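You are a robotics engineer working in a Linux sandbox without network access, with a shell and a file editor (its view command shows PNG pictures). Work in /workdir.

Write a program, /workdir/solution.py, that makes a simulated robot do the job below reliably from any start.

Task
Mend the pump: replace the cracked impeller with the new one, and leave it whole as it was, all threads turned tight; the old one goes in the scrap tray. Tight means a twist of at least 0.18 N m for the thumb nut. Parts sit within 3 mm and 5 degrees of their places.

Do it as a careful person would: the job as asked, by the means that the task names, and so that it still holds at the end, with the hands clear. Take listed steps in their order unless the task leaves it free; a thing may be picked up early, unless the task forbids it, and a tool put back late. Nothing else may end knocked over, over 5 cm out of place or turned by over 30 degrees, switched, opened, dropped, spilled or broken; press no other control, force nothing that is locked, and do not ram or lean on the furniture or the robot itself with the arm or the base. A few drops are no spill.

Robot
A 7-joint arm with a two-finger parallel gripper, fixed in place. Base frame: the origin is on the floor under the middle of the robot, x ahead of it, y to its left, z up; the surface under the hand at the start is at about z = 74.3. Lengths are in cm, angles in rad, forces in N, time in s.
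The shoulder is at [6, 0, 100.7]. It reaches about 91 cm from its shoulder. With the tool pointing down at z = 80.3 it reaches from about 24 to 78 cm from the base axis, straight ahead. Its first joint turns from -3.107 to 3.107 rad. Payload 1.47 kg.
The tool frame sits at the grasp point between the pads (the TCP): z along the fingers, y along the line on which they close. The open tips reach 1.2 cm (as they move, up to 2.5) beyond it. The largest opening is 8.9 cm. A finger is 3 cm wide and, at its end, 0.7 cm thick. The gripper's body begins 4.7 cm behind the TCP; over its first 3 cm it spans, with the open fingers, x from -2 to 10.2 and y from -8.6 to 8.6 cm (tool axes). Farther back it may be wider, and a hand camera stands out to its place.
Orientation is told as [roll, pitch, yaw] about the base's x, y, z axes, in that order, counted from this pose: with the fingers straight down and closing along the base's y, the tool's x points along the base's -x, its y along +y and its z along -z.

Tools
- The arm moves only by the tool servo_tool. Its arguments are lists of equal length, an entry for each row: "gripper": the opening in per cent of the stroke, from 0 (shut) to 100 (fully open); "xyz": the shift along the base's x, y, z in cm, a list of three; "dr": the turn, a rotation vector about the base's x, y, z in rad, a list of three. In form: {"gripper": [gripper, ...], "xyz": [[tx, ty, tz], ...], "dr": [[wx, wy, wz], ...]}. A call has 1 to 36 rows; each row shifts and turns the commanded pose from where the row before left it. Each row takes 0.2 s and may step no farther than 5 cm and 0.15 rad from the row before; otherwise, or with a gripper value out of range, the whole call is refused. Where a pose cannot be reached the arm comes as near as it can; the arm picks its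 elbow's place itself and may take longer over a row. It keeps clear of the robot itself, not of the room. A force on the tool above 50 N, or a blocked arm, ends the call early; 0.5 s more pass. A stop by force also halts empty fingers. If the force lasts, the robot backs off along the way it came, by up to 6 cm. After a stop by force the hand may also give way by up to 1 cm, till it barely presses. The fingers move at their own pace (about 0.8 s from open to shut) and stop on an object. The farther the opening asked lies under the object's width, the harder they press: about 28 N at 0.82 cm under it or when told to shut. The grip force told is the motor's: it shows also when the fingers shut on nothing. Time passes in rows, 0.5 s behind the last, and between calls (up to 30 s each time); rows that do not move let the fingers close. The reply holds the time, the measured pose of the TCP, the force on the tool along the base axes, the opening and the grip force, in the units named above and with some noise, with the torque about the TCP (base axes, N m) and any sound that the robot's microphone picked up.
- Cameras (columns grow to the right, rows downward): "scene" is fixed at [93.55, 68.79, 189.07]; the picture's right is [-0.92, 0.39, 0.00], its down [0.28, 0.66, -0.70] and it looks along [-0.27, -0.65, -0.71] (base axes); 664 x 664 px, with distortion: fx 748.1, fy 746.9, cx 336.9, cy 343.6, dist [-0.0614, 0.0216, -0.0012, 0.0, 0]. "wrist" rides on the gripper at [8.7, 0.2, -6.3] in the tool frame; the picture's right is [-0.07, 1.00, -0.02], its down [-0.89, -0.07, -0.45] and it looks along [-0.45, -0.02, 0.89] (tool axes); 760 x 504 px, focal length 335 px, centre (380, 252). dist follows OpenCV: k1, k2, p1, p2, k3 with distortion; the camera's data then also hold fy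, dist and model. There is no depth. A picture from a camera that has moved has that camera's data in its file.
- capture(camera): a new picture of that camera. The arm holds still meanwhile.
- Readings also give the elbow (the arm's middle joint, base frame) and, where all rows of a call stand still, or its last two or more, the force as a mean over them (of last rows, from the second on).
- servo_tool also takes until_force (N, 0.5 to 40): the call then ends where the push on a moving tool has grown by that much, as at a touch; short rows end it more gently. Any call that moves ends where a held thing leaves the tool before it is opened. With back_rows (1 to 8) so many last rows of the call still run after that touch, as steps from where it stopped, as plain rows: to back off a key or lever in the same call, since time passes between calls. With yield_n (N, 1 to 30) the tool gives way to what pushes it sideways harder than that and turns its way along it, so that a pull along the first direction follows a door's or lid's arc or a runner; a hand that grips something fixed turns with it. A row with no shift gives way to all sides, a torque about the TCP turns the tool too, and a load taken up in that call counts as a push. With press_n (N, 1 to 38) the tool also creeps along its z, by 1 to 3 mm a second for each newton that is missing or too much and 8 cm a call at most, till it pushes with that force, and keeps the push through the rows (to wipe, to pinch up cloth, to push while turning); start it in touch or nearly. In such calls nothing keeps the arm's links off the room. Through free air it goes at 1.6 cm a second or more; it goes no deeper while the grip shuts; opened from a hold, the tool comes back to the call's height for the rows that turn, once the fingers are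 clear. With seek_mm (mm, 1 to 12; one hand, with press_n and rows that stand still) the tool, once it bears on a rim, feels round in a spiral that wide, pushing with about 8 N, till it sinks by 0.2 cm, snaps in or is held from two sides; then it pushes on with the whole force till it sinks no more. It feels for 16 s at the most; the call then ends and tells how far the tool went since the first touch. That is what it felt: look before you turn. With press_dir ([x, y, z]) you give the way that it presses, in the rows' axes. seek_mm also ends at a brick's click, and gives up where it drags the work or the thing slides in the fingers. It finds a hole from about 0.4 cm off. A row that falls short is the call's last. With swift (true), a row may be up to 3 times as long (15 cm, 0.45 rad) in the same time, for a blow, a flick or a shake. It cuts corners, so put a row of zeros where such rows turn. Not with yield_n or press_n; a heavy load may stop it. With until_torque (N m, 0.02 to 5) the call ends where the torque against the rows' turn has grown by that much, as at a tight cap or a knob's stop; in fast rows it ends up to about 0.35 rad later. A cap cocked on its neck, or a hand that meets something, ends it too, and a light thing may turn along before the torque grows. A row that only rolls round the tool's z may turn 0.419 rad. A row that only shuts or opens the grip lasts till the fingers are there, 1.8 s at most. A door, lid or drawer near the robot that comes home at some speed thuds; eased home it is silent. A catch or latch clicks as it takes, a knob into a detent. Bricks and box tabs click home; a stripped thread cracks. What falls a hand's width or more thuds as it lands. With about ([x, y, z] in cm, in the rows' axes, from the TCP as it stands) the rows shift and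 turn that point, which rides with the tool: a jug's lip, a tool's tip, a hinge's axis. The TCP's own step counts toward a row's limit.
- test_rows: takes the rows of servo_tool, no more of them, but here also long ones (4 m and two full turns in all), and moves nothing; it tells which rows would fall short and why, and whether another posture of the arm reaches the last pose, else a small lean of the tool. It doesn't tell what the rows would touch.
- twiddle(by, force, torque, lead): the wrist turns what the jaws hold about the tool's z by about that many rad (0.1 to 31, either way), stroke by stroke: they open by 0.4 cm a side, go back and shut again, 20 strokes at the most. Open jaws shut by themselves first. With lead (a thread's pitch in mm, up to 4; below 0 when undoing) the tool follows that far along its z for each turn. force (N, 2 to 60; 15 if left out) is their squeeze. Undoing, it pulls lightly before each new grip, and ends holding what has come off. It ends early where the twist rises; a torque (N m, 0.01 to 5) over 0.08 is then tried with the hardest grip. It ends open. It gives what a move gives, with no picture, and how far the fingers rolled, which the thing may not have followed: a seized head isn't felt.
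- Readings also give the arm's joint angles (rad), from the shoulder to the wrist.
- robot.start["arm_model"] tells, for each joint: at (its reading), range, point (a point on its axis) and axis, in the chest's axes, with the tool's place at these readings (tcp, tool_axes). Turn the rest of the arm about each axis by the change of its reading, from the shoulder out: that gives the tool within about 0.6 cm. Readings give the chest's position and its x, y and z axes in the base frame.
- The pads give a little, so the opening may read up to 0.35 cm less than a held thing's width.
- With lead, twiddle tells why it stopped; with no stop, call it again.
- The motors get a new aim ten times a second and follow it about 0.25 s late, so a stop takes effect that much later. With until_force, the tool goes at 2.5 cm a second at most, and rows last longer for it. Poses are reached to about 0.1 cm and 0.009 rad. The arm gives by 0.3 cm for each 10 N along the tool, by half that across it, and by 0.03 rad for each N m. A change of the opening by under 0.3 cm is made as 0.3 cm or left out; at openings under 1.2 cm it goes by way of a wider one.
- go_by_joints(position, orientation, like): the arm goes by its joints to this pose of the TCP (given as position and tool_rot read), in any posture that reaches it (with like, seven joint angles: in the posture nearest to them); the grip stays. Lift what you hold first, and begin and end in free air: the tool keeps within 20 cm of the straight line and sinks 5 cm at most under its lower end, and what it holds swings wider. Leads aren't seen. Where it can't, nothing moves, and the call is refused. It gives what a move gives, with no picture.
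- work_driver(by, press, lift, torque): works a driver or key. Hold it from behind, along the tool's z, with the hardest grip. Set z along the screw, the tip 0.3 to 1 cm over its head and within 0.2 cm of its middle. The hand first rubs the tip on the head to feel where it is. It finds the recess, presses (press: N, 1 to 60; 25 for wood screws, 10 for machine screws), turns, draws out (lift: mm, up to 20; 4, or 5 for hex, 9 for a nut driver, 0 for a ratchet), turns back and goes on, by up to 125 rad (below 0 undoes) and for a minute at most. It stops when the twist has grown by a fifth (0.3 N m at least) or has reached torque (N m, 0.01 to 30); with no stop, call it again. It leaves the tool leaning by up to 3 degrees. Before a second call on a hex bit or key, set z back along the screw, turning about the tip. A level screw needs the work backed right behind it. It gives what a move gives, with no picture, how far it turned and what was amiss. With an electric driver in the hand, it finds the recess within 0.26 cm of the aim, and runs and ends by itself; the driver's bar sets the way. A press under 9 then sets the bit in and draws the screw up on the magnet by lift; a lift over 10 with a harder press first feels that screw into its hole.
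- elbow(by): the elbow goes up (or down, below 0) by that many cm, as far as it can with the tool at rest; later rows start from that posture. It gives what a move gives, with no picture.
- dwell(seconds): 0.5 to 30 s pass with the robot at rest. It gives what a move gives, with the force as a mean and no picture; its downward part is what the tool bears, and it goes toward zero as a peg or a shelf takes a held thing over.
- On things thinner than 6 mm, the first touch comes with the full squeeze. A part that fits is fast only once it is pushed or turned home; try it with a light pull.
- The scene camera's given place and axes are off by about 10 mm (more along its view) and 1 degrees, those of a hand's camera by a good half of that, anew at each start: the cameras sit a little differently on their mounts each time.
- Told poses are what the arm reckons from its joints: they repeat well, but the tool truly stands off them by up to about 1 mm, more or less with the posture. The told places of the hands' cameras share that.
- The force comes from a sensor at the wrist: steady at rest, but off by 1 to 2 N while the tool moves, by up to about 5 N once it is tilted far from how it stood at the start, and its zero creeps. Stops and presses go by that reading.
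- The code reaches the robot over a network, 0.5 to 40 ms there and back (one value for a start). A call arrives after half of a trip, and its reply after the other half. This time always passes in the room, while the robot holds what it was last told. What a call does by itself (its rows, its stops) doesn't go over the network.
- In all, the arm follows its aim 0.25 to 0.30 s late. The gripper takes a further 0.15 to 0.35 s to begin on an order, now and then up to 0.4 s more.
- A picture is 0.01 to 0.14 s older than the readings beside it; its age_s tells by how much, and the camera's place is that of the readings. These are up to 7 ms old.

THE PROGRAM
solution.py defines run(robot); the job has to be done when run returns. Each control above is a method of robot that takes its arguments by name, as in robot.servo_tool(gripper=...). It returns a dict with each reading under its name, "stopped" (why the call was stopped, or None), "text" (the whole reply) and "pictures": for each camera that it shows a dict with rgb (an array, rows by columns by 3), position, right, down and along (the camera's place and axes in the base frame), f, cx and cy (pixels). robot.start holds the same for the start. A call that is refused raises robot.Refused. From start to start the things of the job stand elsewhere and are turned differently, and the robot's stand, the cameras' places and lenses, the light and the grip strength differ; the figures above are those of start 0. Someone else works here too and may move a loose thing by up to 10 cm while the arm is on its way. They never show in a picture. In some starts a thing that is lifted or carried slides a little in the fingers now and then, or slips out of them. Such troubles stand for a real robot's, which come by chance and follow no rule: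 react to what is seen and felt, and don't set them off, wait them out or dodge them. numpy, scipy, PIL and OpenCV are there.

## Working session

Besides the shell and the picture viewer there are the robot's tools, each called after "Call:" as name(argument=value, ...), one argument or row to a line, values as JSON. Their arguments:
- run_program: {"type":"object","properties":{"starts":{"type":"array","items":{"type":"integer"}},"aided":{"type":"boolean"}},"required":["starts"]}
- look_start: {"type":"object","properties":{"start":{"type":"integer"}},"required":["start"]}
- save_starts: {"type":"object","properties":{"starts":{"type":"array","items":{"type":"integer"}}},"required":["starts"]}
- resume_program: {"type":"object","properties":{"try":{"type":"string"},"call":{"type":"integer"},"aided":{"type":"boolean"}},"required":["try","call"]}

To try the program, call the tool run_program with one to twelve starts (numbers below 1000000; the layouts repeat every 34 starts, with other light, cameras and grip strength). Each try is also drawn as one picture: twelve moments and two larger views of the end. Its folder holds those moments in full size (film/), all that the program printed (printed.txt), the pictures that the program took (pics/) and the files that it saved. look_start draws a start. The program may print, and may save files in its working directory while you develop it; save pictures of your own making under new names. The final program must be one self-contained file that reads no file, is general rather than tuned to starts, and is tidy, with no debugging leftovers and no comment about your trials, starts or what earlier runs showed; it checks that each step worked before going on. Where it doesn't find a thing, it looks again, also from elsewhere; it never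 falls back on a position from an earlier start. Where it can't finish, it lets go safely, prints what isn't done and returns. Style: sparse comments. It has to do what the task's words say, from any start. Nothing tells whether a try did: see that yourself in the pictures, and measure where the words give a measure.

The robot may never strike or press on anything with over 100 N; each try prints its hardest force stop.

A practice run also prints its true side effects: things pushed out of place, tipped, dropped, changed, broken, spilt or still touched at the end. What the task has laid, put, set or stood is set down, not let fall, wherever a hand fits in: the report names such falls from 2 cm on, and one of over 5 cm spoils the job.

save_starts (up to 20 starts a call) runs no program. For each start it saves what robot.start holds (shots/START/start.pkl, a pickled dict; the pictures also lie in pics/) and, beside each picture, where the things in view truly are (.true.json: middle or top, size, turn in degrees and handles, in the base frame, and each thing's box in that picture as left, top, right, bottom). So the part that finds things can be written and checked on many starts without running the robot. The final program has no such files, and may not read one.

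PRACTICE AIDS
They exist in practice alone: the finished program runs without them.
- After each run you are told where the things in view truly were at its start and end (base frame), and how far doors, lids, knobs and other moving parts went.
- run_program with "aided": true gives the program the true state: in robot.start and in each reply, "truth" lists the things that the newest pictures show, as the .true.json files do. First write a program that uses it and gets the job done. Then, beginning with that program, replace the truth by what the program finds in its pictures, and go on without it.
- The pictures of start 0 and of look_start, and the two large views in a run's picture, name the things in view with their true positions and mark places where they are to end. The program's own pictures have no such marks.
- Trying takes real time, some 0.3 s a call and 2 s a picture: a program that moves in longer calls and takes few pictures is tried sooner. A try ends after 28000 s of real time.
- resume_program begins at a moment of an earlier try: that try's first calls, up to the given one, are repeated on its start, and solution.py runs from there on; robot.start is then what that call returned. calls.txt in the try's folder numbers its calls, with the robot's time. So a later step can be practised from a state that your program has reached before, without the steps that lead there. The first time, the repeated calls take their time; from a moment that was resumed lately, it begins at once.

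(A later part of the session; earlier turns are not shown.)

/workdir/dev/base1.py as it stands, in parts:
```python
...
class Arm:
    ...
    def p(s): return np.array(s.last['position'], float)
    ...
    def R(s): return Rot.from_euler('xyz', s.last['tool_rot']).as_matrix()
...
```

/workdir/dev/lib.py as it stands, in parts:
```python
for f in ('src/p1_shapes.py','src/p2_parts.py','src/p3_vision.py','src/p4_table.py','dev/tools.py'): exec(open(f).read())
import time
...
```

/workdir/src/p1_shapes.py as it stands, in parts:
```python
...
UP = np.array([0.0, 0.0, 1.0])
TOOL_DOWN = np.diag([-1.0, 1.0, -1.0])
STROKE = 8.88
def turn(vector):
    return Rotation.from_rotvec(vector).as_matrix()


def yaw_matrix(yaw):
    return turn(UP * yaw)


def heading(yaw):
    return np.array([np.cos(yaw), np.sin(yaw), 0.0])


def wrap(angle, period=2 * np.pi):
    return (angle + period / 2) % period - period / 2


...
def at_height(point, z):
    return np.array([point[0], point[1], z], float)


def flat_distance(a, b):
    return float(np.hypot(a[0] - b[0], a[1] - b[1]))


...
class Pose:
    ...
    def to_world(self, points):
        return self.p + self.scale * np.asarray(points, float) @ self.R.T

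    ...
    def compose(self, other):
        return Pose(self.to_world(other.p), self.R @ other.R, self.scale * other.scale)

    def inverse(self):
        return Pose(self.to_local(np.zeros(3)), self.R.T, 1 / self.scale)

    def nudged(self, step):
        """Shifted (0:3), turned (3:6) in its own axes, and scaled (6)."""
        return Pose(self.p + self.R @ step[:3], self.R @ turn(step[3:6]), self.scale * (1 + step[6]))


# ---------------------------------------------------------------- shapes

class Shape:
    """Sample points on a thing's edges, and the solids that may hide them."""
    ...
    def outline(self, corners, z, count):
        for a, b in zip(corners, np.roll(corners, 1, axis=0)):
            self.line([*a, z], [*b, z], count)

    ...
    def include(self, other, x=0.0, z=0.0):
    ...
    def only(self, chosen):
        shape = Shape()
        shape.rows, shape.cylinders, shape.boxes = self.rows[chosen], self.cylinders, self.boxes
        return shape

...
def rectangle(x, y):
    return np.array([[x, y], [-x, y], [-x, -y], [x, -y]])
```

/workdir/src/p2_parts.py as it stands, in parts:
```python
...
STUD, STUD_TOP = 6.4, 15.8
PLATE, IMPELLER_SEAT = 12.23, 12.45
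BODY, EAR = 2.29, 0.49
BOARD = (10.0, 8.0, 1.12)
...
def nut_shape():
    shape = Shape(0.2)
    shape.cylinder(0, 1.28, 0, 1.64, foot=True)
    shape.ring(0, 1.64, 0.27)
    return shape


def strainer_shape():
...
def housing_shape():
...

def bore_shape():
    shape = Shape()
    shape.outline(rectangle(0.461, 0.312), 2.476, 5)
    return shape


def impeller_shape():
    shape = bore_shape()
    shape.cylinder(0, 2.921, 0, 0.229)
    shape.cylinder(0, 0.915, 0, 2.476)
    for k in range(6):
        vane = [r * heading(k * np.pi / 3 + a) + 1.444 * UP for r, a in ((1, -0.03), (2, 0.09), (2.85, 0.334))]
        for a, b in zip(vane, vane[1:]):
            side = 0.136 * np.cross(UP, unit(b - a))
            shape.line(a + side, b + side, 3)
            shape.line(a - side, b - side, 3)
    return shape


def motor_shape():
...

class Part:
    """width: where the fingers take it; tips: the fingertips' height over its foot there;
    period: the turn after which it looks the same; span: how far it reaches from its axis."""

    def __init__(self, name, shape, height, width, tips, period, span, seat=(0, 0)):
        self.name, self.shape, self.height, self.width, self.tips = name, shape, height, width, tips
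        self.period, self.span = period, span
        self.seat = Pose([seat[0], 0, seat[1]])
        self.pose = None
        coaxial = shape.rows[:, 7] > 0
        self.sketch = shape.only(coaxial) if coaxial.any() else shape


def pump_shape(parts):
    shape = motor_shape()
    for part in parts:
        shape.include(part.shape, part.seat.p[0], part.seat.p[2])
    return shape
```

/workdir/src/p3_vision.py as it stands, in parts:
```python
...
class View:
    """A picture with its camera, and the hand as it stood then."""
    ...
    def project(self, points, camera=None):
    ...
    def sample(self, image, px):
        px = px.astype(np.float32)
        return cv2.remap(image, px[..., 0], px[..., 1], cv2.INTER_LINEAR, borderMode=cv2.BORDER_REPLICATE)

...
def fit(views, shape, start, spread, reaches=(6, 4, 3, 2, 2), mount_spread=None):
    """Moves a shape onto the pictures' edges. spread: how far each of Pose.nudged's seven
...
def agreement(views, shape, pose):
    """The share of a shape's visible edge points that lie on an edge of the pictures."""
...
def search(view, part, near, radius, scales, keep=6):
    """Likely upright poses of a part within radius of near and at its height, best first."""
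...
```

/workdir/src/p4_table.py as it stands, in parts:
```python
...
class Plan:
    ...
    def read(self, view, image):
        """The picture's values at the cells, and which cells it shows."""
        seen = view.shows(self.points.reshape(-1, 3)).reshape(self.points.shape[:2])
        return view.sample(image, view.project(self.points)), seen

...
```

View /workdir/v/t0.png

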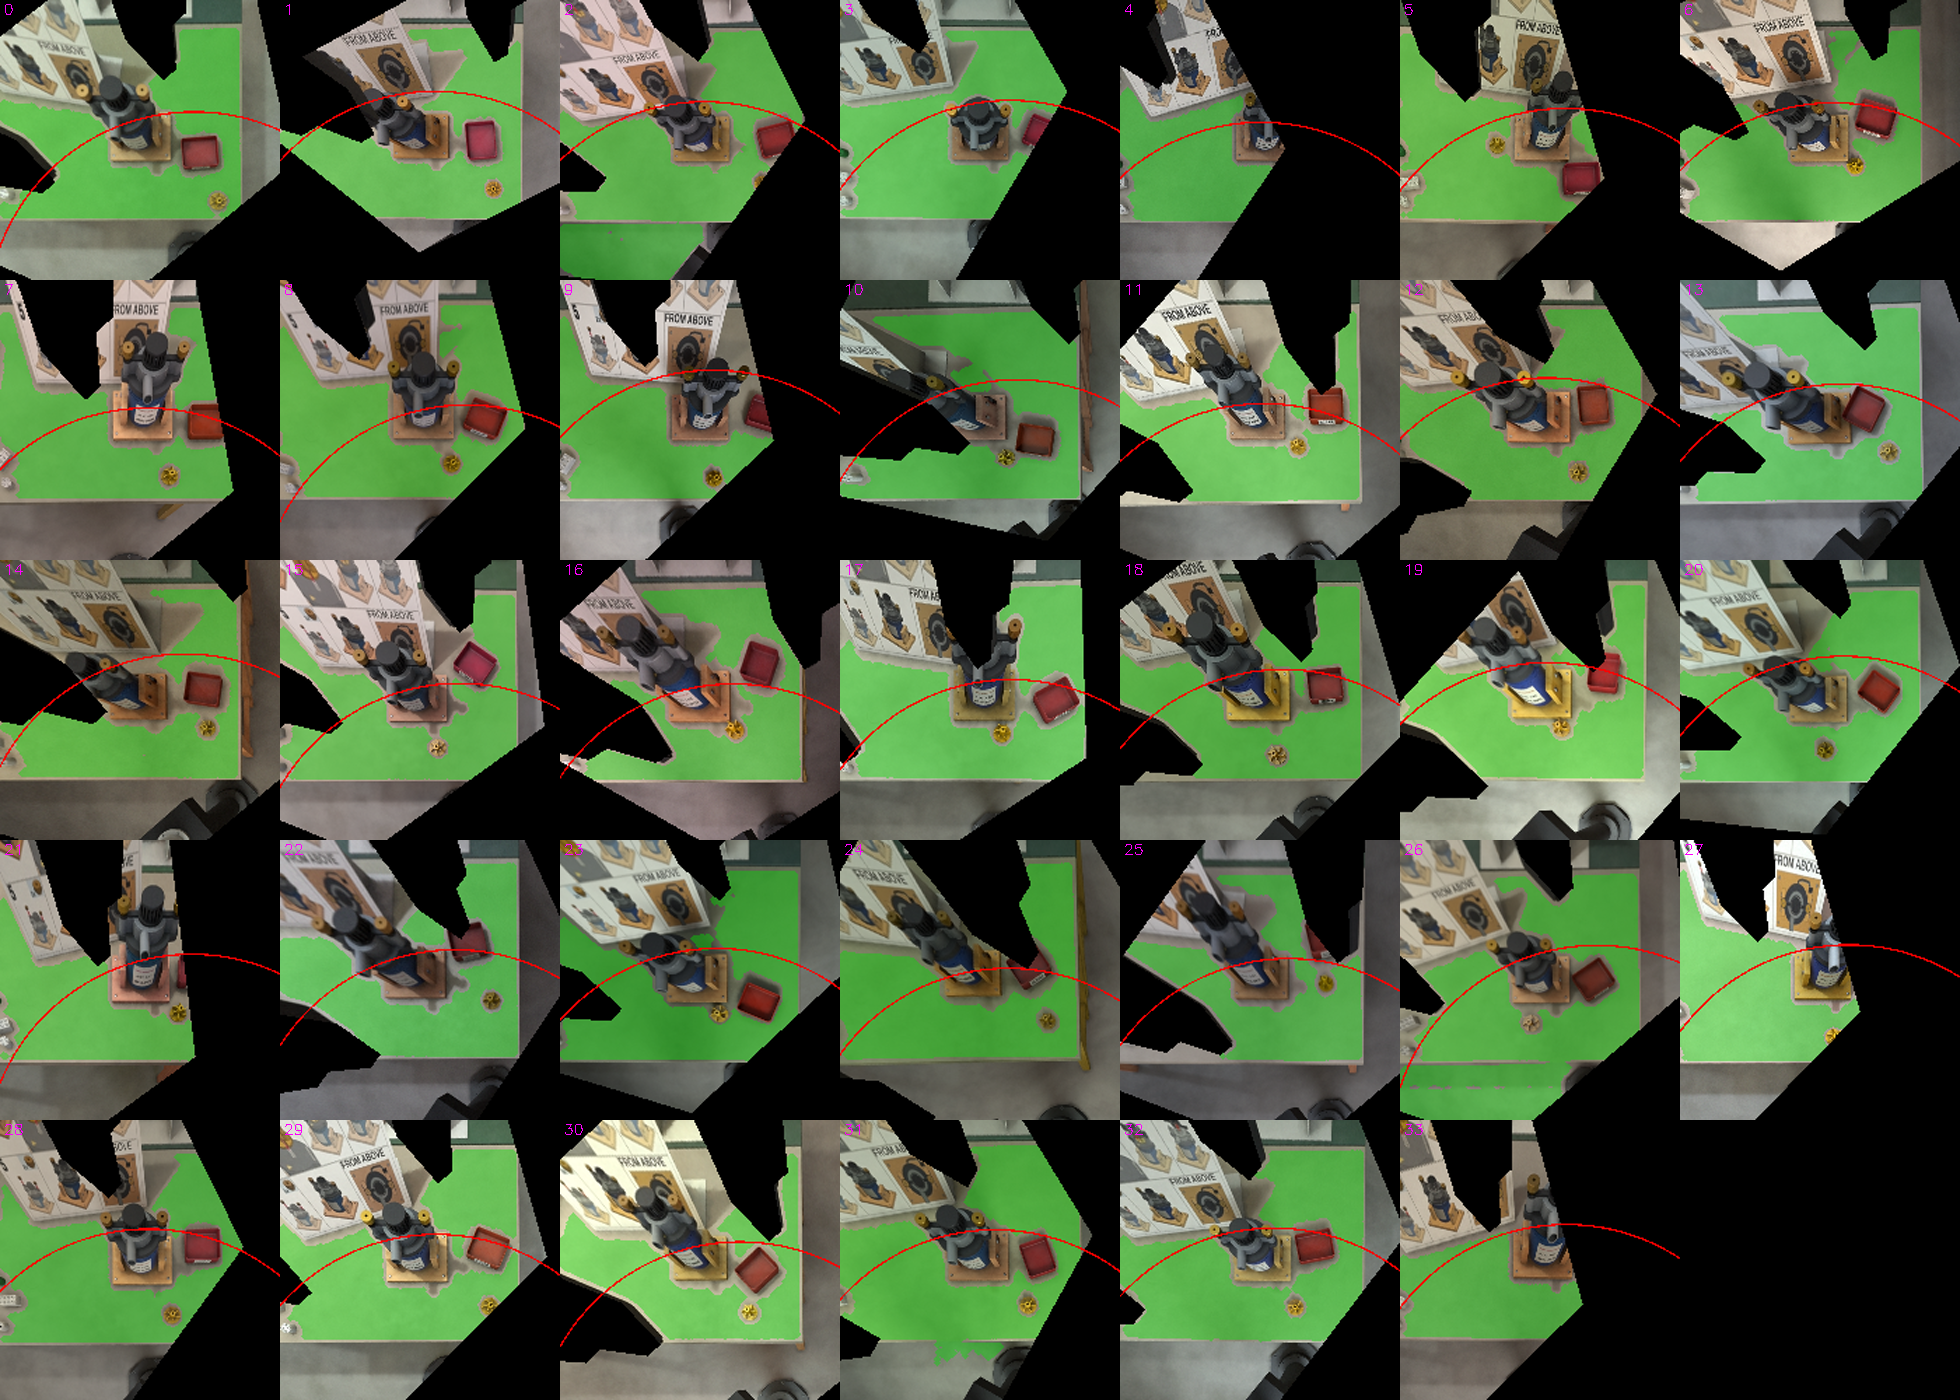

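```bash
cd /workdir && python - <<'E'
import pickle,numpy as np
for s in (0,24):
    d=pickle.load(open(f'shots/{s}/start.pkl','rb'))
    print({k:v for k,v in d.items() if k not in('pictures','text')})
    print({k:v for k,v in d['pictures']['wrist'].items() if k!='rgb'})
E
grep -h -i "reach" runs/*/printed.txt | head -5 | cut -c1-600; grep -h "stopped\|stop" runs/*/printed.txt | cut -c1-250| sort | uniq -c | sort -rn | head -30
```

```text
{'stopped': None, 't': 0.0, 'position': [35.91, -23.28, 114.12], 'tool_rot': [0.0, 0.0, 0.0], 'wrist_force': [-0.1, 0.0, -0.1], 'ft_torque': [0.0, -0.02, 0.0], 'finger_gap': 8.88, 'gripper_force': 0.0, 'joint angles': [-0.623, -0.304, -0.03, 1.85, -0.009, 1.595, 2.489], 'elbow': [2.89, 1.99, 130.19], 'chest position': [0.02, -0.0, 100.68], 'chest axes': [[1.0, -0.0001, 0.0], [0.0001, 1.0, 0.0], [0.0, 0.0, 1.0]], 'arm_model': {'at': [-0.62378, -0.30281, -0.03019, 1.84918, -0.00838, 1.59558, 2.48832], 'range': [[-3.05433, 3.05433], [-2.02458, 2.05949], [-3.05433, 3.05433], [-0.05236, 3.15905], [-3.05433, 3.05433], [-1.65806, 3.10669], [-3.05433, 3.05433]], 'point': [[6.0, 0.0, 0.0], [6.0, 0.0, 0.0], [-1.09, 5.1, 27.97], [2.88, 2.05, 29.53], [29.89, -18.69, 38.11], [29.89, -18.69, 38.11], [35.93, -23.3, 28.41]], 'axis': [[0.0, 0.0, 1.0], [0.5841, 0.8117, 0.0], [-0.2421, 0.1742, 0.9545], [0.6072, 0.7945, 0.009], [0.7942, -0.6072, 0.0243], [0.6074, 0.7944, 0.0006], [0.0, 0.0007, -1.0]], 'slides': [False, False, False, False, False, False, False], 'tcp': [35.93, -23.29, 13.43], 'tool_axes': [[-1.0, -0.0005, 0.0], [-0.0005, 1.0, 0.0007], [0.0, 0.0007, -1.0]]}}
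{'position': array([ 27.2 , -23.21, 120.46]), 'right': array([0.0687, 0.9975, 0.015 ]), 'down': array([ 0.8884, -0.068 ,  0.454 ]), 'along': array([ 0.4539, -0.0178, -0.8909]), 'f': 334.8, 'cx': 380.0, 'cy': 252.0, 'age_s': 0.032}
{'stopped': None, 't': 0.0, 'position': [-6.18, -38.66, 117.48], 'tool_rot': [0.0, 0.0, -0.002], 'wrist_force': [-0.1, 0.0, 0.1], 'ft_torque': [0.01, -0.01, 0.0], 'finger_gap': 8.88, 'gripper_force': 0.0, 'joint angles': [-1.869, -0.183, -0.005, 1.637, 0.0, 1.688, 1.267], 'elbow': [6.01, 0.2, 130.5], 'chest position': [0.01, -0.01, 100.7], 'chest axes': [[1.0, -0.0005, 0.0], [0.0005, 1.0, 0.0], [0.0, 0.0, 1.0]], 'arm_model': {'at': [-1.8696, -0.18326, -0.00541, 1.63729, -0.0007, 1.68773, 1.26746], 'range': [[-3.05433, 3.05433], [-2.02458, 2.05949], [-3.05433, 3.05433], [-0.05236, 3.15905], [-3.05433, 3.05433], [-1.65806, 3.10669], [-3.05433, 3.05433]], 'point': [[6.0, 0.0, 0.0], [6.0, 0.0, 0.0], [7.57, 5.1, 28.81], [6.02, 0.18, 29.77], [-3.9, -31.41, 41.45], [-3.9, -31.41, 41.45], [-6.17, -38.67, 31.75]], 'axis': [[0.0, 0.0, 1.0], [0.9557, -0.2943, 0.0], [0.0536, 0.1741, 0.9833], [0.9541, -0.2994, 0.001], [-0.2975, -0.9476, 0.1165], [0.9541, -0.2995, 0.0002], [0.0002, 0.0, -1.0]], 'slides': [False, False, False, False, False, False, False], 'tcp': [-6.17, -38.67, 16.77], 'tool_axes': [[-1.0, 0.0008, -0.0002], [0.0008, 1.0, 0.0], [0.0002, 0.0, -1.0]]}}
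{'position': array([-14.58, -39.24, 123.25]), 'right': array([-0.0595,  0.9981,  0.012 ]), 'down': array([0.8766, 0.0465, 0.479 ]), 'along': array([ 0.4775,  0.039 , -0.8777]), 'f': 305.7, 'cx': 380.0, 'cy': 252.0, 'age_s': 0.035}
     ['out of reach, approached as far as the arm can: row 1 (row 1: the arm is stretched; short by 0.7 cm and 0.0 rad)', 'stops so far: 1']
     ['out of reach, approached as far as the arm can: row 2 (row 2: the arm is stretched; short by 1.9 cm and 0.0 rad)', 'stops so far: 1']
      7      ['stops so far: 1']
      4      ["stopped in row 12: the force on the tool changed by as much as was asked; the commanded pose now lies on the row's line, as far along as the tool got"]
      3      ["stopped in row 14: the force on the tool changed by as much as was asked; the commanded pose now lies on the row's line, as far along as the tool got"]
      2 servo_tool t 2.3 p [55.04, -24.77, 104.93] r [0.002, 0.001, 0.0] F [-0.3, 0.1, -0.5] T [-0.03, -0.04, 0.0] gap 8.88 0.1 q7 2.683 stop None pics []
      2      ["stopped in row 9: the force on the tool changed by as much as was asked; the commanded pose now lies on the row's line, as far along as the tool got"]
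      2      ["stopped in row 5: the force on the tool changed by as much as was asked; the commanded pose now lies on the row's line, as far along as the tool got"]
      2      ["stopped in row 11: the force on the tool changed by as much as was asked; the commanded pose now lies on the row's line, as far along as the tool got"]
      1 twiddle t 72.8 p [55.42, -34.62, 92.84] r [0.005, -0.002, -2.156] F [0.2, -0.2, 0.2] T [0.03, 0.03, 0.0] gap 4.05 0.1 q7 -1.55 stop None
      1 twiddle t 428.1 p [55.5, -34.54, 93.76] r [-0.005, -0.021, -2.257] F [0.3, 0.2, -0.1] T [-0.03, 0.05, 0.0] gap 4.12 0.0 q7 -1.48 stop None
      1 twiddle t 390.9 p [55.52, -34.54, 93.7] r [-0.012, -0.014, -2.224] F [0.1, 0.0, -0.3] T [0.01, 0.04, 0.01] gap 4.12 0.0 q7 -1.515 stop None
      1 twiddle t 354.6 p [55.48, -34.59, 93.66] r [-0.014, -0.012, -2.206] F [0.1, 0.3, -0.2] T [-0.03, 0.03, 0.0] gap 4.12 0.1 q7 -1.534 stop None
      1 twiddle t 318.1 p [55.51, -34.59, 93.61] r [-0.021, -0.005, -2.189] F [0.3, 0.0, -0.2] T [0.01, 0.04, 0.0] gap 4.12 0.0 q7 -1.555 stop None
      1 twiddle t 279.8 p [55.53, -34.57, 93.57] r [-0.025, 0.004, -2.168] F [0.1, 0.2, -0.1] T [-0.01, 0.01, 0.02] gap 4.05 0.0 q7 -1.578 stop None
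      1 twiddle t 244.0 p [55.51, -34.63, 93.46] r [-0.028, 0.006, -2.163] F [0.1, 0.2, 0.1] T [-0.02, 0.02, 0.01] gap 3.95 0.1 q7 -1.587 stop None
      1 twiddle t 208.4 p [55.42, -34.65, 93.29] r [-0.016, 0.009, -2.157] F [-0.2, 0.1, 0.1] T [-0.02, -0.04, 0.01] gap 4.05 0.1 q7 -1.592 stop None
      1 twiddle t 174.6 p [55.45, -34.61, 93.21] r [-0.005, 0.011, -2.161] F [-0.1, 0.1, 0.2] T [0.01, -0.03, 0.01] gap 3.95 0.1 q7 -1.588 stop None
      1 twiddle t 140.7 p [55.46, -34.57, 93.03] r [0.002, 0.005, -2.153] F [0.2, -0.2, 0.1] T [0.04, 0.03, 0.01] gap 4.05 0.0 q7 -1.585 stop None
      1 twiddle t 106.6 p [55.44, -34.6, 92.93] r [0.005, 0.002, -2.15] F [0.3, 0.0, 0.2] T [0.01, 0.06, 0.0] gap 4.05 0.1 q7 -1.576 stop None
      1 taken dict_keys(['stopped', 'text', 'taken', 'truth', 'pictures'])
      1 servo_tool t 9.7 p [58.0, -31.97, 95.87] r [-0.007, 0.002, 0.824] F [-0.2, 0.4, -0.2] T [-0.05, -0.04, 0.01] gap 8.88 0.1 q7 1.805 stop None pics []
      1 servo_tool t 8.8 p [60.97, -28.64, 95.93] r [0.002, 0.0, 0.815] F [-0.3, 0.2, -0.1] T [-0.03, -0.05, 0.0] gap 8.88 0.0 q7 1.89 stop None pics []
      1 servo_tool t 7.5 p [60.03, -29.82, 102.87] r [0.003, 0.0, 0.825] F [0.2, -0.2, -0.2] T [0.0, 0.02, 0.01] gap 8.88 0.0 q7 1.854 stop None pics []
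      1 servo_tool t 6.2 p [64.72, -4.18, 77.46] r [0.0, 0.0, 0.0] F [-0.2, 0.0, 0.0] T [0.01, -0.04, 0.0] gap 8.88 0.2 q7 3.005 stop None
      1 servo_tool t 5.7 p [56.97, -29.75, 95.82] r [-0.002, -0.002, 0.0] F [0.1, 0.0, 0.1] T [0.01, 0.03, 0.0] gap 8.88 0.1 q7 2.616 stop None pics []
      1 servo_tool t 5.4 p [64.71, -4.23, 77.49] r [0.0, 0.0, 0.0] F [-0.1, 0.1, -0.3] T [-0.01, -0.01, 0.01] gap 8.88 0.1 q7 3.004 stop None
      1 servo_tool t 47.9 p [55.45, -34.59, 92.79] r [-0.002, 0.002, 1.002] F [0.9, -0.8, 0.2] T [0.09, 0.05, 0.01] gap 2.67 27.7 q7 1.449 stop None
      1 servo_tool t 46.6 p [55.44, -34.58, 92.79] r [0.0, 0.002, 1.002] F [-0.2, 0.1, 0.2] T [-0.02, -0.03, 0.0] gap 4.45 0.1 q7 1.449 stop None
      1 servo_tool t 45.0 p [55.41, -34.53, 99.82] r [0.002, 0.0, 1.002] F [-0.1, 0.1, -0.2] T [-0.02, -0.02, 0.01] gap 4.45 0.0 q7 1.461 stop None
      1 servo_tool t 434.9 p [55.45, -34.59, 99.82] r [0.001, 0.0, 0.998] F [-0.1, 0.0, -0.6] T [0.0, -0.02, -0.01] gap 0.0 14.8 q7 1.407 stop None
      1 servo_tool t 429.8 p [55.55, -34.52, 96.82] r [-0.002, 0.0, -2.256] F [0.2, 0.0, -0.1] T [0.02, 0.05, 0.0] gap 0.0 15.0 q7 -1.492 stop None
```

```bash
cd /workdir && cat > src/p5_arm.py <<'E'
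# ---------------------------------------------------------------- the arm

class Trouble(Exception):
    """A step that could not be done."""


class Dropped(Trouble):
    """What the fingers held has left them."""


class Arm:
    WRIST = (7.6, 24.7)  # the wrist joint, from a TCP that points down: towards the base, and up
    STRETCH = 64.2       # shoulder to wrist joint, with the elbow not quite straight
    ROLL = 2.85          # the last joint's usable turn, either way

    def __init__(self, robot):
        self.robot, self.reading = robot, robot.start
        self.shoulder = np.array(robot.start["chest position"], float) + [6.0, 0.0, 0.0]
        self.opening, self.held = 100.0, None
        self.mount = np.zeros(6)

    @property
    def tool(self):
        turned = Rotation.from_euler("xyz", self.reading["tool_rot"]).as_matrix()
        return Pose(self.reading["position"], turned @ TOOL_DOWN)

    @property
    def yaw(self):
        return hand_yaw(self.tool)

    @property
    def gap(self):
        return self.reading["finger_gap"]

    @property
    def push(self):
        return self.reading["wrist_force"][2]

    @property
    def twist(self):
        return self.reading["ft_torque"][2]

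    @property
    def roll(self):
        joint = self.reading["joint angles"][6]
        return wrap(self.roll_at(self.tool.p, self.yaw) + joint) - joint

    def azimuth(self, point):
        return float(np.arctan2(point[1] - self.shoulder[1], point[0] - self.shoulder[0]))

    def roll_at(self, point, yaw):
        return wrap(yaw - self.azimuth(point) - np.pi)

    def yaw_at(self, point, roll):
        return self.azimuth(point) + np.pi + roll

    def lean(self, point):
        """How far the tool has to lean outward to reach this point."""
        out, up = flat_distance(point, self.shoulder), point[2] - self.shoulder[2]
        for angle in np.arange(0, 0.9, 0.01):
            back, high = turn(UP * -angle).T[:2, :2].T @ self.WRIST
            if np.hypot(out - back, up + high) < self.STRETCH:
                return angle
        raise Trouble("a place is out of the arm's reach")

    def pointing_down(self, point, yaw):
        axis = np.cross(heading(self.azimuth(point)), UP)
        return Pose(point, turn(axis * self.lean(point)) @ yaw_matrix(yaw) @ TOOL_DOWN)

    def rows(self, shifts, turns=None, **options):
        """Runs the rows; tells whether they were stopped."""
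        shifts = np.reshape(shifts, (-1, 3)).astype(float)
        turns = np.zeros_like(shifts) if turns is None else np.reshape(turns, (-1, 3))
        for i in range(0, len(shifts), 36):
            part = slice(i, i + 36)
            self.reading = self.robot.servo_tool(gripper=[self.opening] * len(shifts[part]),
                                                 xyz=shifts[part].tolist(), dr=turns[part].tolist(), **options)
            if self.held and self.gap < 0.4 * self.held.width:
                part, self.held = self.held, None
                raise Dropped(f"the {part.name} slipped from the fingers")
            if self.reading["stopped"]:
                return True
        return False

    def move(self, target, step=4.0, **options):
        """Straight to a pose, round the way that the wrist allows; tells whether it was stopped."""
        start = self.tool
        swing = (self.yaw_at(target.p, self.roll_at(target.p, hand_yaw(target)))
                 - self.yaw_at(start.p, self.roll))
        tip = rotation_vector(yaw_matrix(-swing) @ target.R @ start.R.T)
        count = int(max(np.linalg.norm(target.p - start.p) / step, (abs(swing) + np.linalg.norm(tip)) / 0.145)) + 1
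        frames = [yaw_matrix(swing * t) @ turn(tip * t) for t in np.linspace(0, 1, count + 1)]
        turns = [rotation_vector(b @ a.T) for a, b in zip(frames, frames[1:])]
        return self.rows([(target.p - start.p) / count] * count, turns, **options)

    def settle(self, target, within=0.05):
        for _ in range(3):
            tool = self.tool
            if (flat_distance(tool.p, target.p) < within and abs(tool.p[2] - target.p[2]) < 3 * within
                    and np.linalg.norm(rotation_vector(target.R @ tool.R.T)) < 0.12 * within):
                break
            self.move(target, step=1.0)

    def rise(self, by, step=2.0, **options):
        count = int(abs(by) / step) + 1
        return self.rows([UP * by / count] * count, **options)

    def touch(self, depth, force=3.0):
        """Creeps down; tells whether it met something."""
        return self.rise(-depth, step=0.1, until_force=force)

    def spin(self, angle, rise=0.0, pace=0.41, **options):
        count = int(abs(angle) / pace) + 1
        return self.rows([UP * rise / count] * count, [UP * angle / count] * count, **options)

    def jaws(self, gap):
        self.opening = float(np.clip(100 * gap / STROKE, 0, 100))
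        if gap > 0:
            self.held = None
        self.rows(np.zeros(3))

    def look(self):
        picture = self.robot.capture(camera="wrist")["pictures"]["wrist"]
        return View(picture, self.tool, self.gap, self.mount)


E
python - <<'E'
s=open('/workdir/src/p5_arm.py').read()
s=s.replace("            back, high = turn(UP * -angle).T[:2, :2].T @ self.WRIST\n","            back, high = yaw_matrix(-angle)[:2, :2] @ self.WRIST\n")
open('/workdir/src/p5_arm.py','w').write(s)
s=open('/workdir/src/p1_shapes.py').read()
s=s.replace("def yaw_matrix(yaw):","def rotation_vector(matrix):\n    return Rotation.from_matrix(matrix).as_rotvec()\n\n\ndef yaw_matrix(yaw):")
s=s.replace('''    def nudged(self, step):''','''    def shifted(self, shift):
        return Pose(self.p + shift, self.R, self.scale)

    def nudged(self, step):''')
s=s.replace("# ---------------------------------------------------------------- shapes","def hand_yaw(tool):\n    return Pose(tool.p, tool.R @ TOOL_DOWN).yaw\n\n\n# ---------------------------------------------------------------- shapes")
open('/workdir/src/p1_shapes.py','w').write(s)
E
grep -n "in hand\|left the tool\|heard" runs/*/printed.txt | cut -c1-300 | head; sed -n 1,12p runs/011_start0/printed.txt | cut -c1-400; ls runs/011_start0/pics | head; cat runs/011_start0/pics/*_wrist.json | head -c 700
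```

```text
runs/008_start0/printed.txt:46:servo_tool t 370.0 p [64.67, -24.94, 96.22] r [-0.003, -0.003, -1.489] F [0.1, -0.1, -0.1] T [0.0, 0.02, 0.0] gap 0.0 22.9 q7 -1.957 stop stopped in row 6: the held thing left the tool; the commanded pose is now the measured one
runs/008_start0/printed.txt:47:     ['stopped in row 6: the held thing left the tool; the commanded pose is now the measured one']
runs/008_start0/printed.txt:69:servo_tool t 401.1 p [68.05, -20.76, 95.32] r [0.023, 0.007, 0.827] F [0.2, 0.1, -0.4] T [0.01, 0.03, 0.01] gap 0.0 23.0 q7 1.918 stop stopped in row 5: the held thing left the tool; the commanded pose is now the measured one
runs/008_start0/printed.txt:70:     ['stops so far: 1', 'stopped in row 5: the held thing left the tool; the commanded pose is now the measured one']
runs/011_start0/printed.txt:26:     ['stopped in row 1: the held thing left the tool; the commanded pose is now the measured one']
runs/011_start0/printed.txt:69:     ['heard: thud']
servo t 521.4 p [24.91, -33.86, 98.02] r [0.004, 0.004, 0.927] F [0.4, -0.1, -0.1] T [0.02, 0.06, 0.0] gap 3.12 0.0 q7 1.34
servo t 523.1 p [24.92, -33.88, 81.62] r [0.005, 0.004, 0.925] F [0.4, 0.3, -0.3] T [-0.03, 0.05, 0.01] gap 3.12 0.1 q7 1.162
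servo t 524.2 p [24.92, -33.87, 78.65] r [0.004, 0.003, 0.927] F [0.4, 0.4, 0.0] T [-0.05, 0.08, 0.0] gap 3.12 0.1 q7 1.061
servo t 525.5 p [24.92, -33.87, 78.65] r [0.004, 0.003, 0.927] F [0.4, 0.3, 0.0] T [-0.03, 0.06, 0.0] gap 1.88 27.6 q7 1.061
servo t 526.6 p [24.91, -33.85, 81.64] r [0.004, 0.003, 0.927] F [0.2, -0.1, -0.3] T [0.02, 0.03, 0.0] gap 1.88 27.7 q7 1.164
servo t 528.4 p [24.87, -33.84, 98.03] r [0.005, 0.003, 0.927] F [0.5, 0.0, -0.6] T [0.01, 0.07, 0.0] gap 1.88 27.7 q7 1.333
servo t 531.4 p [60.08, -29.8, 97.99] r [0.0, 0.0, 0.826] F [0.3, -0.2, -0.5] T [0.02, 0.06, 0.01] gap 1.88 27.7 q7 1.705
servo t 532.4 p [60.09, -29.78, 94.1] r [-0.002, 0.0, 0.826] F [0.4, 0.0, 0.0] T [-0.01, 0.07, 0.0] gap 1.88 28.0 q7 1.696
servo t 533.1 p [60.0, -29.75, 93.97] r [0.0, 0.0, 0.826] F [0.6, 0.0, -0.3] T [-0.01, 0.09, 0.01] gap 1.88 28.0 q7 1.696
   TRUE [('new impeller', [60.0, -29.8, 91.0], [6.1, 6.1, 2.7], 47.0, 0, [89.6, 92.4])]
servo t 536.4 p [60.06, -29.79, 92.99] r [-0.002, 0.0, 0.826] F [0.9, -0.3, 0.1] T [0.0, 0.04, 0.01] gap 1.88 28.0 q7 1.693
     ["stopped in row 14: the force on the tool changed by as much as was asked; the commanded pose now lies on the row's line, as far along as the tool got"]
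253_wrist.json
253_wrist.png
255_wrist.json
255_wrist.png
259_wrist.json
259_wrist.png
263_wrist.json
263_wrist.png
281_wrist.json
281_wrist.png
{"position": [54.01, -36.09, 100.31], "right": [-0.6863, 0.7272, 0.0138], "down": [0.6522, 0.6069, 0.4542], "along": [0.3219, 0.3207, -0.8908], "f": 334.8, "cx": 380.0, "cy": 252.0, "age_s": 0.04}{"position": [54.06, -36.13, 99.32], "right": [-0.6863, 0.7273, 0.0135], "down": [0.6521, 0.6069, 0.4544], "along": [0.3221, 0.3206, -0.8907], "f": 334.8, "cx": 380.0, "cy": 252.0, "age_s": 0.047}{"position": [54.07, -36.09, 98.25], "right": [-0.6868, 0.7268, 0.0079], "down": [0.6481, 0.6075, 0.4592], "along": [0.3289, 0.3205, -0.8883], "f": 334.8, "cx": 380.0, "cy": 252.0, "age_s": 0.048}{"position": [53.99, -36.19, 99.61], "right": [-0.6857, 0.7275, 0.0224], "down": [0.657, 0.6054, 0.4493], "along
```

```bash
cd /workdir && python - <<'E'
s=open('src/p5_arm.py').read()
s=s.replace('''        self.mount = np.zeros(6)

    @property
    def tool''','''        self.mount = np.zeros(6)
        self.tool_in_camera = View(robot.start["pictures"]["wrist"]).told.inverse().compose(self.tool)

    @property
    def tool''')
s=s.replace('''        return self.rows([(target.p - start.p) / count] * count, turns, **options)
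''','''        rest = [np.zeros(3)]
        return self.rows([(target.p - start.p) / count] * count + rest, turns + rest, **options)
''')
s=s.replace('''        picture = self.robot.capture(camera="wrist")["pictures"]["wrist"]
        return View(picture, self.tool, self.gap, self.mount)
''','''        view = View(self.robot.capture(camera="wrist")["pictures"]["wrist"], None, self.gap, self.mount)
        view.tool = view.told.compose(self.tool_in_camera)
        return view
''')
open('src/p5_arm.py','w').write(s)

s=open('src/p2_parts.py').read()
s=s.replace('''def bore_shape():
    shape = Shape()
    shape.outline(rectangle(0.461, 0.312), 2.476, 5)
    return shape


def impeller_shape():
    shape = bore_shape()
''','''def impeller_shape():
    shape = Shape()
    shape.outline(rectangle(0.461, 0.312), 2.476, 5)
''')
a=s.index("class Part:")
s=s[:a]+'''def pump_shape(parts):
    shape = motor_shape()
    for part in parts:
        shape.include(part.shape, part.seat.p[0], part.seat.p[2])
    return shape


class Part:
    """width: the size where the fingers take it; tips: their tips' height over its foot there;
    period: the turn after which it is the same; seat: its x and z in the pump."""

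    def __init__(self, name, shape, period, width=0.0, tips=0.0, seat=(0, 0)):
        self.name, self.shape, self.period, self.width, self.tips = name, shape, period, width, tips
        self.seat = Pose([seat[0], 0, seat[1]])
        self.height = shape.rows[:, 2].max()
        self.span = np.linalg.norm(shape.rows[:, :2], axis=1).max()
        self.sketch = shape.only(shape.rows[:, 7] > 0)  # what the first, wide search goes by
        self.aliases, self.detail = [0.0], shape        # turns that look alike, and what tells them apart
        self.pose = self.in_hand = self.colour = None


def make_nut(side):
    return Part("thumb nut", nut_shape(), 0.0, 2.56, 0.35, (side * STUD, PLATE + BODY + EAR))


def make_strainer():
    return Part("strainer", strainer_shape(), np.pi, 5.2, 1.0, (0, PLATE + BODY))


def make_housing():
    part = Part("housing", housing_shape(), 2 * np.pi, 3.8, BODY + 0.22, (0, PLATE))
    part.aliases, part.detail = [0.0, np.pi], part.shape.only(part.shape.rows[:, 6] != 0)
    return part


def make_impeller(name):
    part = Part(name, impeller_shape(), np.pi, 1.83, 1.444 + 0.18, (0, IMPELLER_SEAT))
    part.aliases = [0.0, np.pi / 3, -np.pi / 3]
    part.detail = part.shape.only(np.linalg.norm(part.shape.rows[:, :2], axis=1) < 0.6)
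    return part


def make_pump(parts):
    pump = Part("pump", pump_shape(parts), 2 * np.pi)
    pump.sketch = pump.shape.only(pump.shape.rows[:, 2] == BOARD[2])
    pump.aliases, pump.detail = [0.0, np.pi], pump.shape.only(pump.shape.rows[:, 6] != 0)
    return pump


'''
open('src/p2_parts.py','w').write(s)

s=open('src/p3_vision.py').read()
s+='''def turned_right(views, part, pose):
    """Of the turns that look alike, the one that the part's telling detail bears out."""
    poses = [pose.nudged(np.r_[0, 0, 0, 0, 0, alias, 0]) for alias in part.aliases]
    return max(poses, key=lambda other: agreement(views, part.detail, other))


def colour_of(view, part, pose):
    """The tone of the part's top face."""
    ring = [0.42 * part.width * heading(a) + part.height * UP for a in np.arange(0, 6.2, 0.3)]
    return np.median(view.sample(view.tone, view.project(pose.to_world(ring))[None])[0], axis=0)


'''
open('src/p3_vision.py','w').write(s)
E
cat > src/p6_job.py <<'E'
# ---------------------------------------------------------------- the job

TABLE = 74.3  # roughly; measured at each start
SURE = 0.55   # the agreement from which a shape counts as seen


class Job:
    def __init__(self, robot):
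        self.robot, self.arm = robot, Arm(robot)
        self.nuts = [make_nut(side) for side in (-1, 1)]
        self.strainer, self.housing = make_strainer(), make_housing()
        self.old, self.new = make_impeller("cracked impeller"), make_impeller("new impeller")
        self.whole = make_pump([self.housing, self.strainer] + self.nuts)
        self.pump = self.tray = self.bare = None

    @property
    def top(self):
        return self.pump.p[2] + self.whole.height * self.pump.scale

    def travel(self, point, yaw, height=None):
        """Up, and over everything to above a point."""
        arm = self.arm
        height = self.top + 8 if height is None else height
        here = arm.tool.p
        if here[2] < self.top + 6.5:
            arm.move(arm.pointing_down(at_height(here, self.top + 8), arm.yaw), step=3.0)
        if arm.move(arm.pointing_down(at_height(point, height), yaw)):
            raise Trouble("the arm met something on its way")

    def glimpses(self):
        arm, pictures = self.arm, self.robot.start["pictures"]
        yield View(pictures["wrist"], arm.tool, arm.gap)
        yield View(pictures["scene"])
        for azimuth in (-0.7, -1.4, 0.0, 0.7, 1.4):
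            point = at_height(arm.shoulder + 48 * heading(azimuth), TABLE + 40)
            arm.move(arm.pointing_down(point, arm.yaw_at(point, -2.6)))
            yield arm.look()

    def spot_pump(self, view, near, radius):
        poses = [fit([view], self.whole.shape, pose, [1, 1, 1.5, 0, 0, 0.1, 0.04])
                 for pose in search(view, self.whole, at_height(near, TABLE), radius, (0.95, 1.0, 1.05))]
        poses = [pose for pose in poses if agreement([view], self.whole.shape, pose) > SURE]
        return max(poses, key=lambda pose: agreement([view], self.whole.shape, pose), default=None)

    def find_pump(self):
        arm = self.arm
        for view in self.glimpses():
            pose = self.spot_pump(view, np.zeros(3), 85)
            if pose:
                arm.move(arm.pointing_down(at_height(pose.p, TABLE + 32), arm.yaw_at(pose.p, -2.5)))
                view = arm.look()
                pose = self.spot_pump(view, pose.p, 9)
            if pose:
                self.pump = pose
                return view
        raise Trouble("the pump is not to be seen")

    def survey(self):
        arm = self.arm
        views = [self.find_pump()]
        for roll in (-2.5, -1.2, 0.0, 1.3, 2.6):
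            self.travel(self.pump.p, arm.yaw_at(self.pump.p, roll), self.top + 7)
            views.append(arm.look())
        outward = heading(arm.azimuth(self.pump.p))
        for side in (-1, 1):
            point = self.pump.p - 9 * outward + 18 * side * np.cross(UP, outward)
            self.travel(point, arm.yaw_at(point, 0.0), self.pump.p[2] + 36)
            views.append(arm.look())
        return views


E
cat > dev/tail.py <<'E'
import pickle,time
_rows=Arm.rows
SKIP=('t','position','tool_rot','wrist_force','ft_torque','finger_gap','gripper_force','joint angles','elbow','chest position','chest axes',"joints allow a turn about the tool's z of",'mean force','stops so far')
class Spy:
    def __init__(s,r): s.r=r; s.start=r.start; s.Refused=r.Refused; s.n=0
    def __getattr__(s,name):
        def f(**k):
            l=getattr(s.r,name)(**k); s.n+=1
            if name=='capture': print('  #%d capture'%s.n); return l
            if 'position' not in l: print('  #%d'%s.n,name,l['text']); return l
            o={a:b for a,b in k.items() if a not in('gripper','xyz','dr')}
            d=np.round(np.sum(k['xyz'],0),2).tolist() if 'xyz' in k else ''
            print('  #%d'%s.n,name[:5],len(k.get('xyz',[])),d,o or '','t',l['t'],'p',l['position'],'r',l['tool_rot'],'F',l['wrist_force'],'T',l['ft_torque'],'gap',l['finger_gap'],l['gripper_force'],'q7',l['joint angles'][6],[x[:70] for x in l['text'].split('\n') if x.split(':')[0] not in SKIP] or '')
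            return l
        return f
Pose.__repr__=lambda s:'<%s yaw %.1f tilt %.1f s %.3f>'%(s.p.round(2).tolist(),np.degrees(s.yaw),np.degrees(s.tilt),s.scale)
E
cat > dev/x1.py <<'E'
def run(robot):
    job=Job(Spy(robot))
    views=job.survey(); print(job.pump)
    pickle.dump(dict(tool_in_camera=(job.arm.tool_in_camera.p,job.arm.tool_in_camera.R),pump=(job.pump.p,job.pump.R,job.pump.scale)),open('state.pkl','wb'))
E
cat src/p[1-6]*.py dev/tail.py dev/x1.py > solution.py; python -c "import solution"
```

```text
(no output)
```

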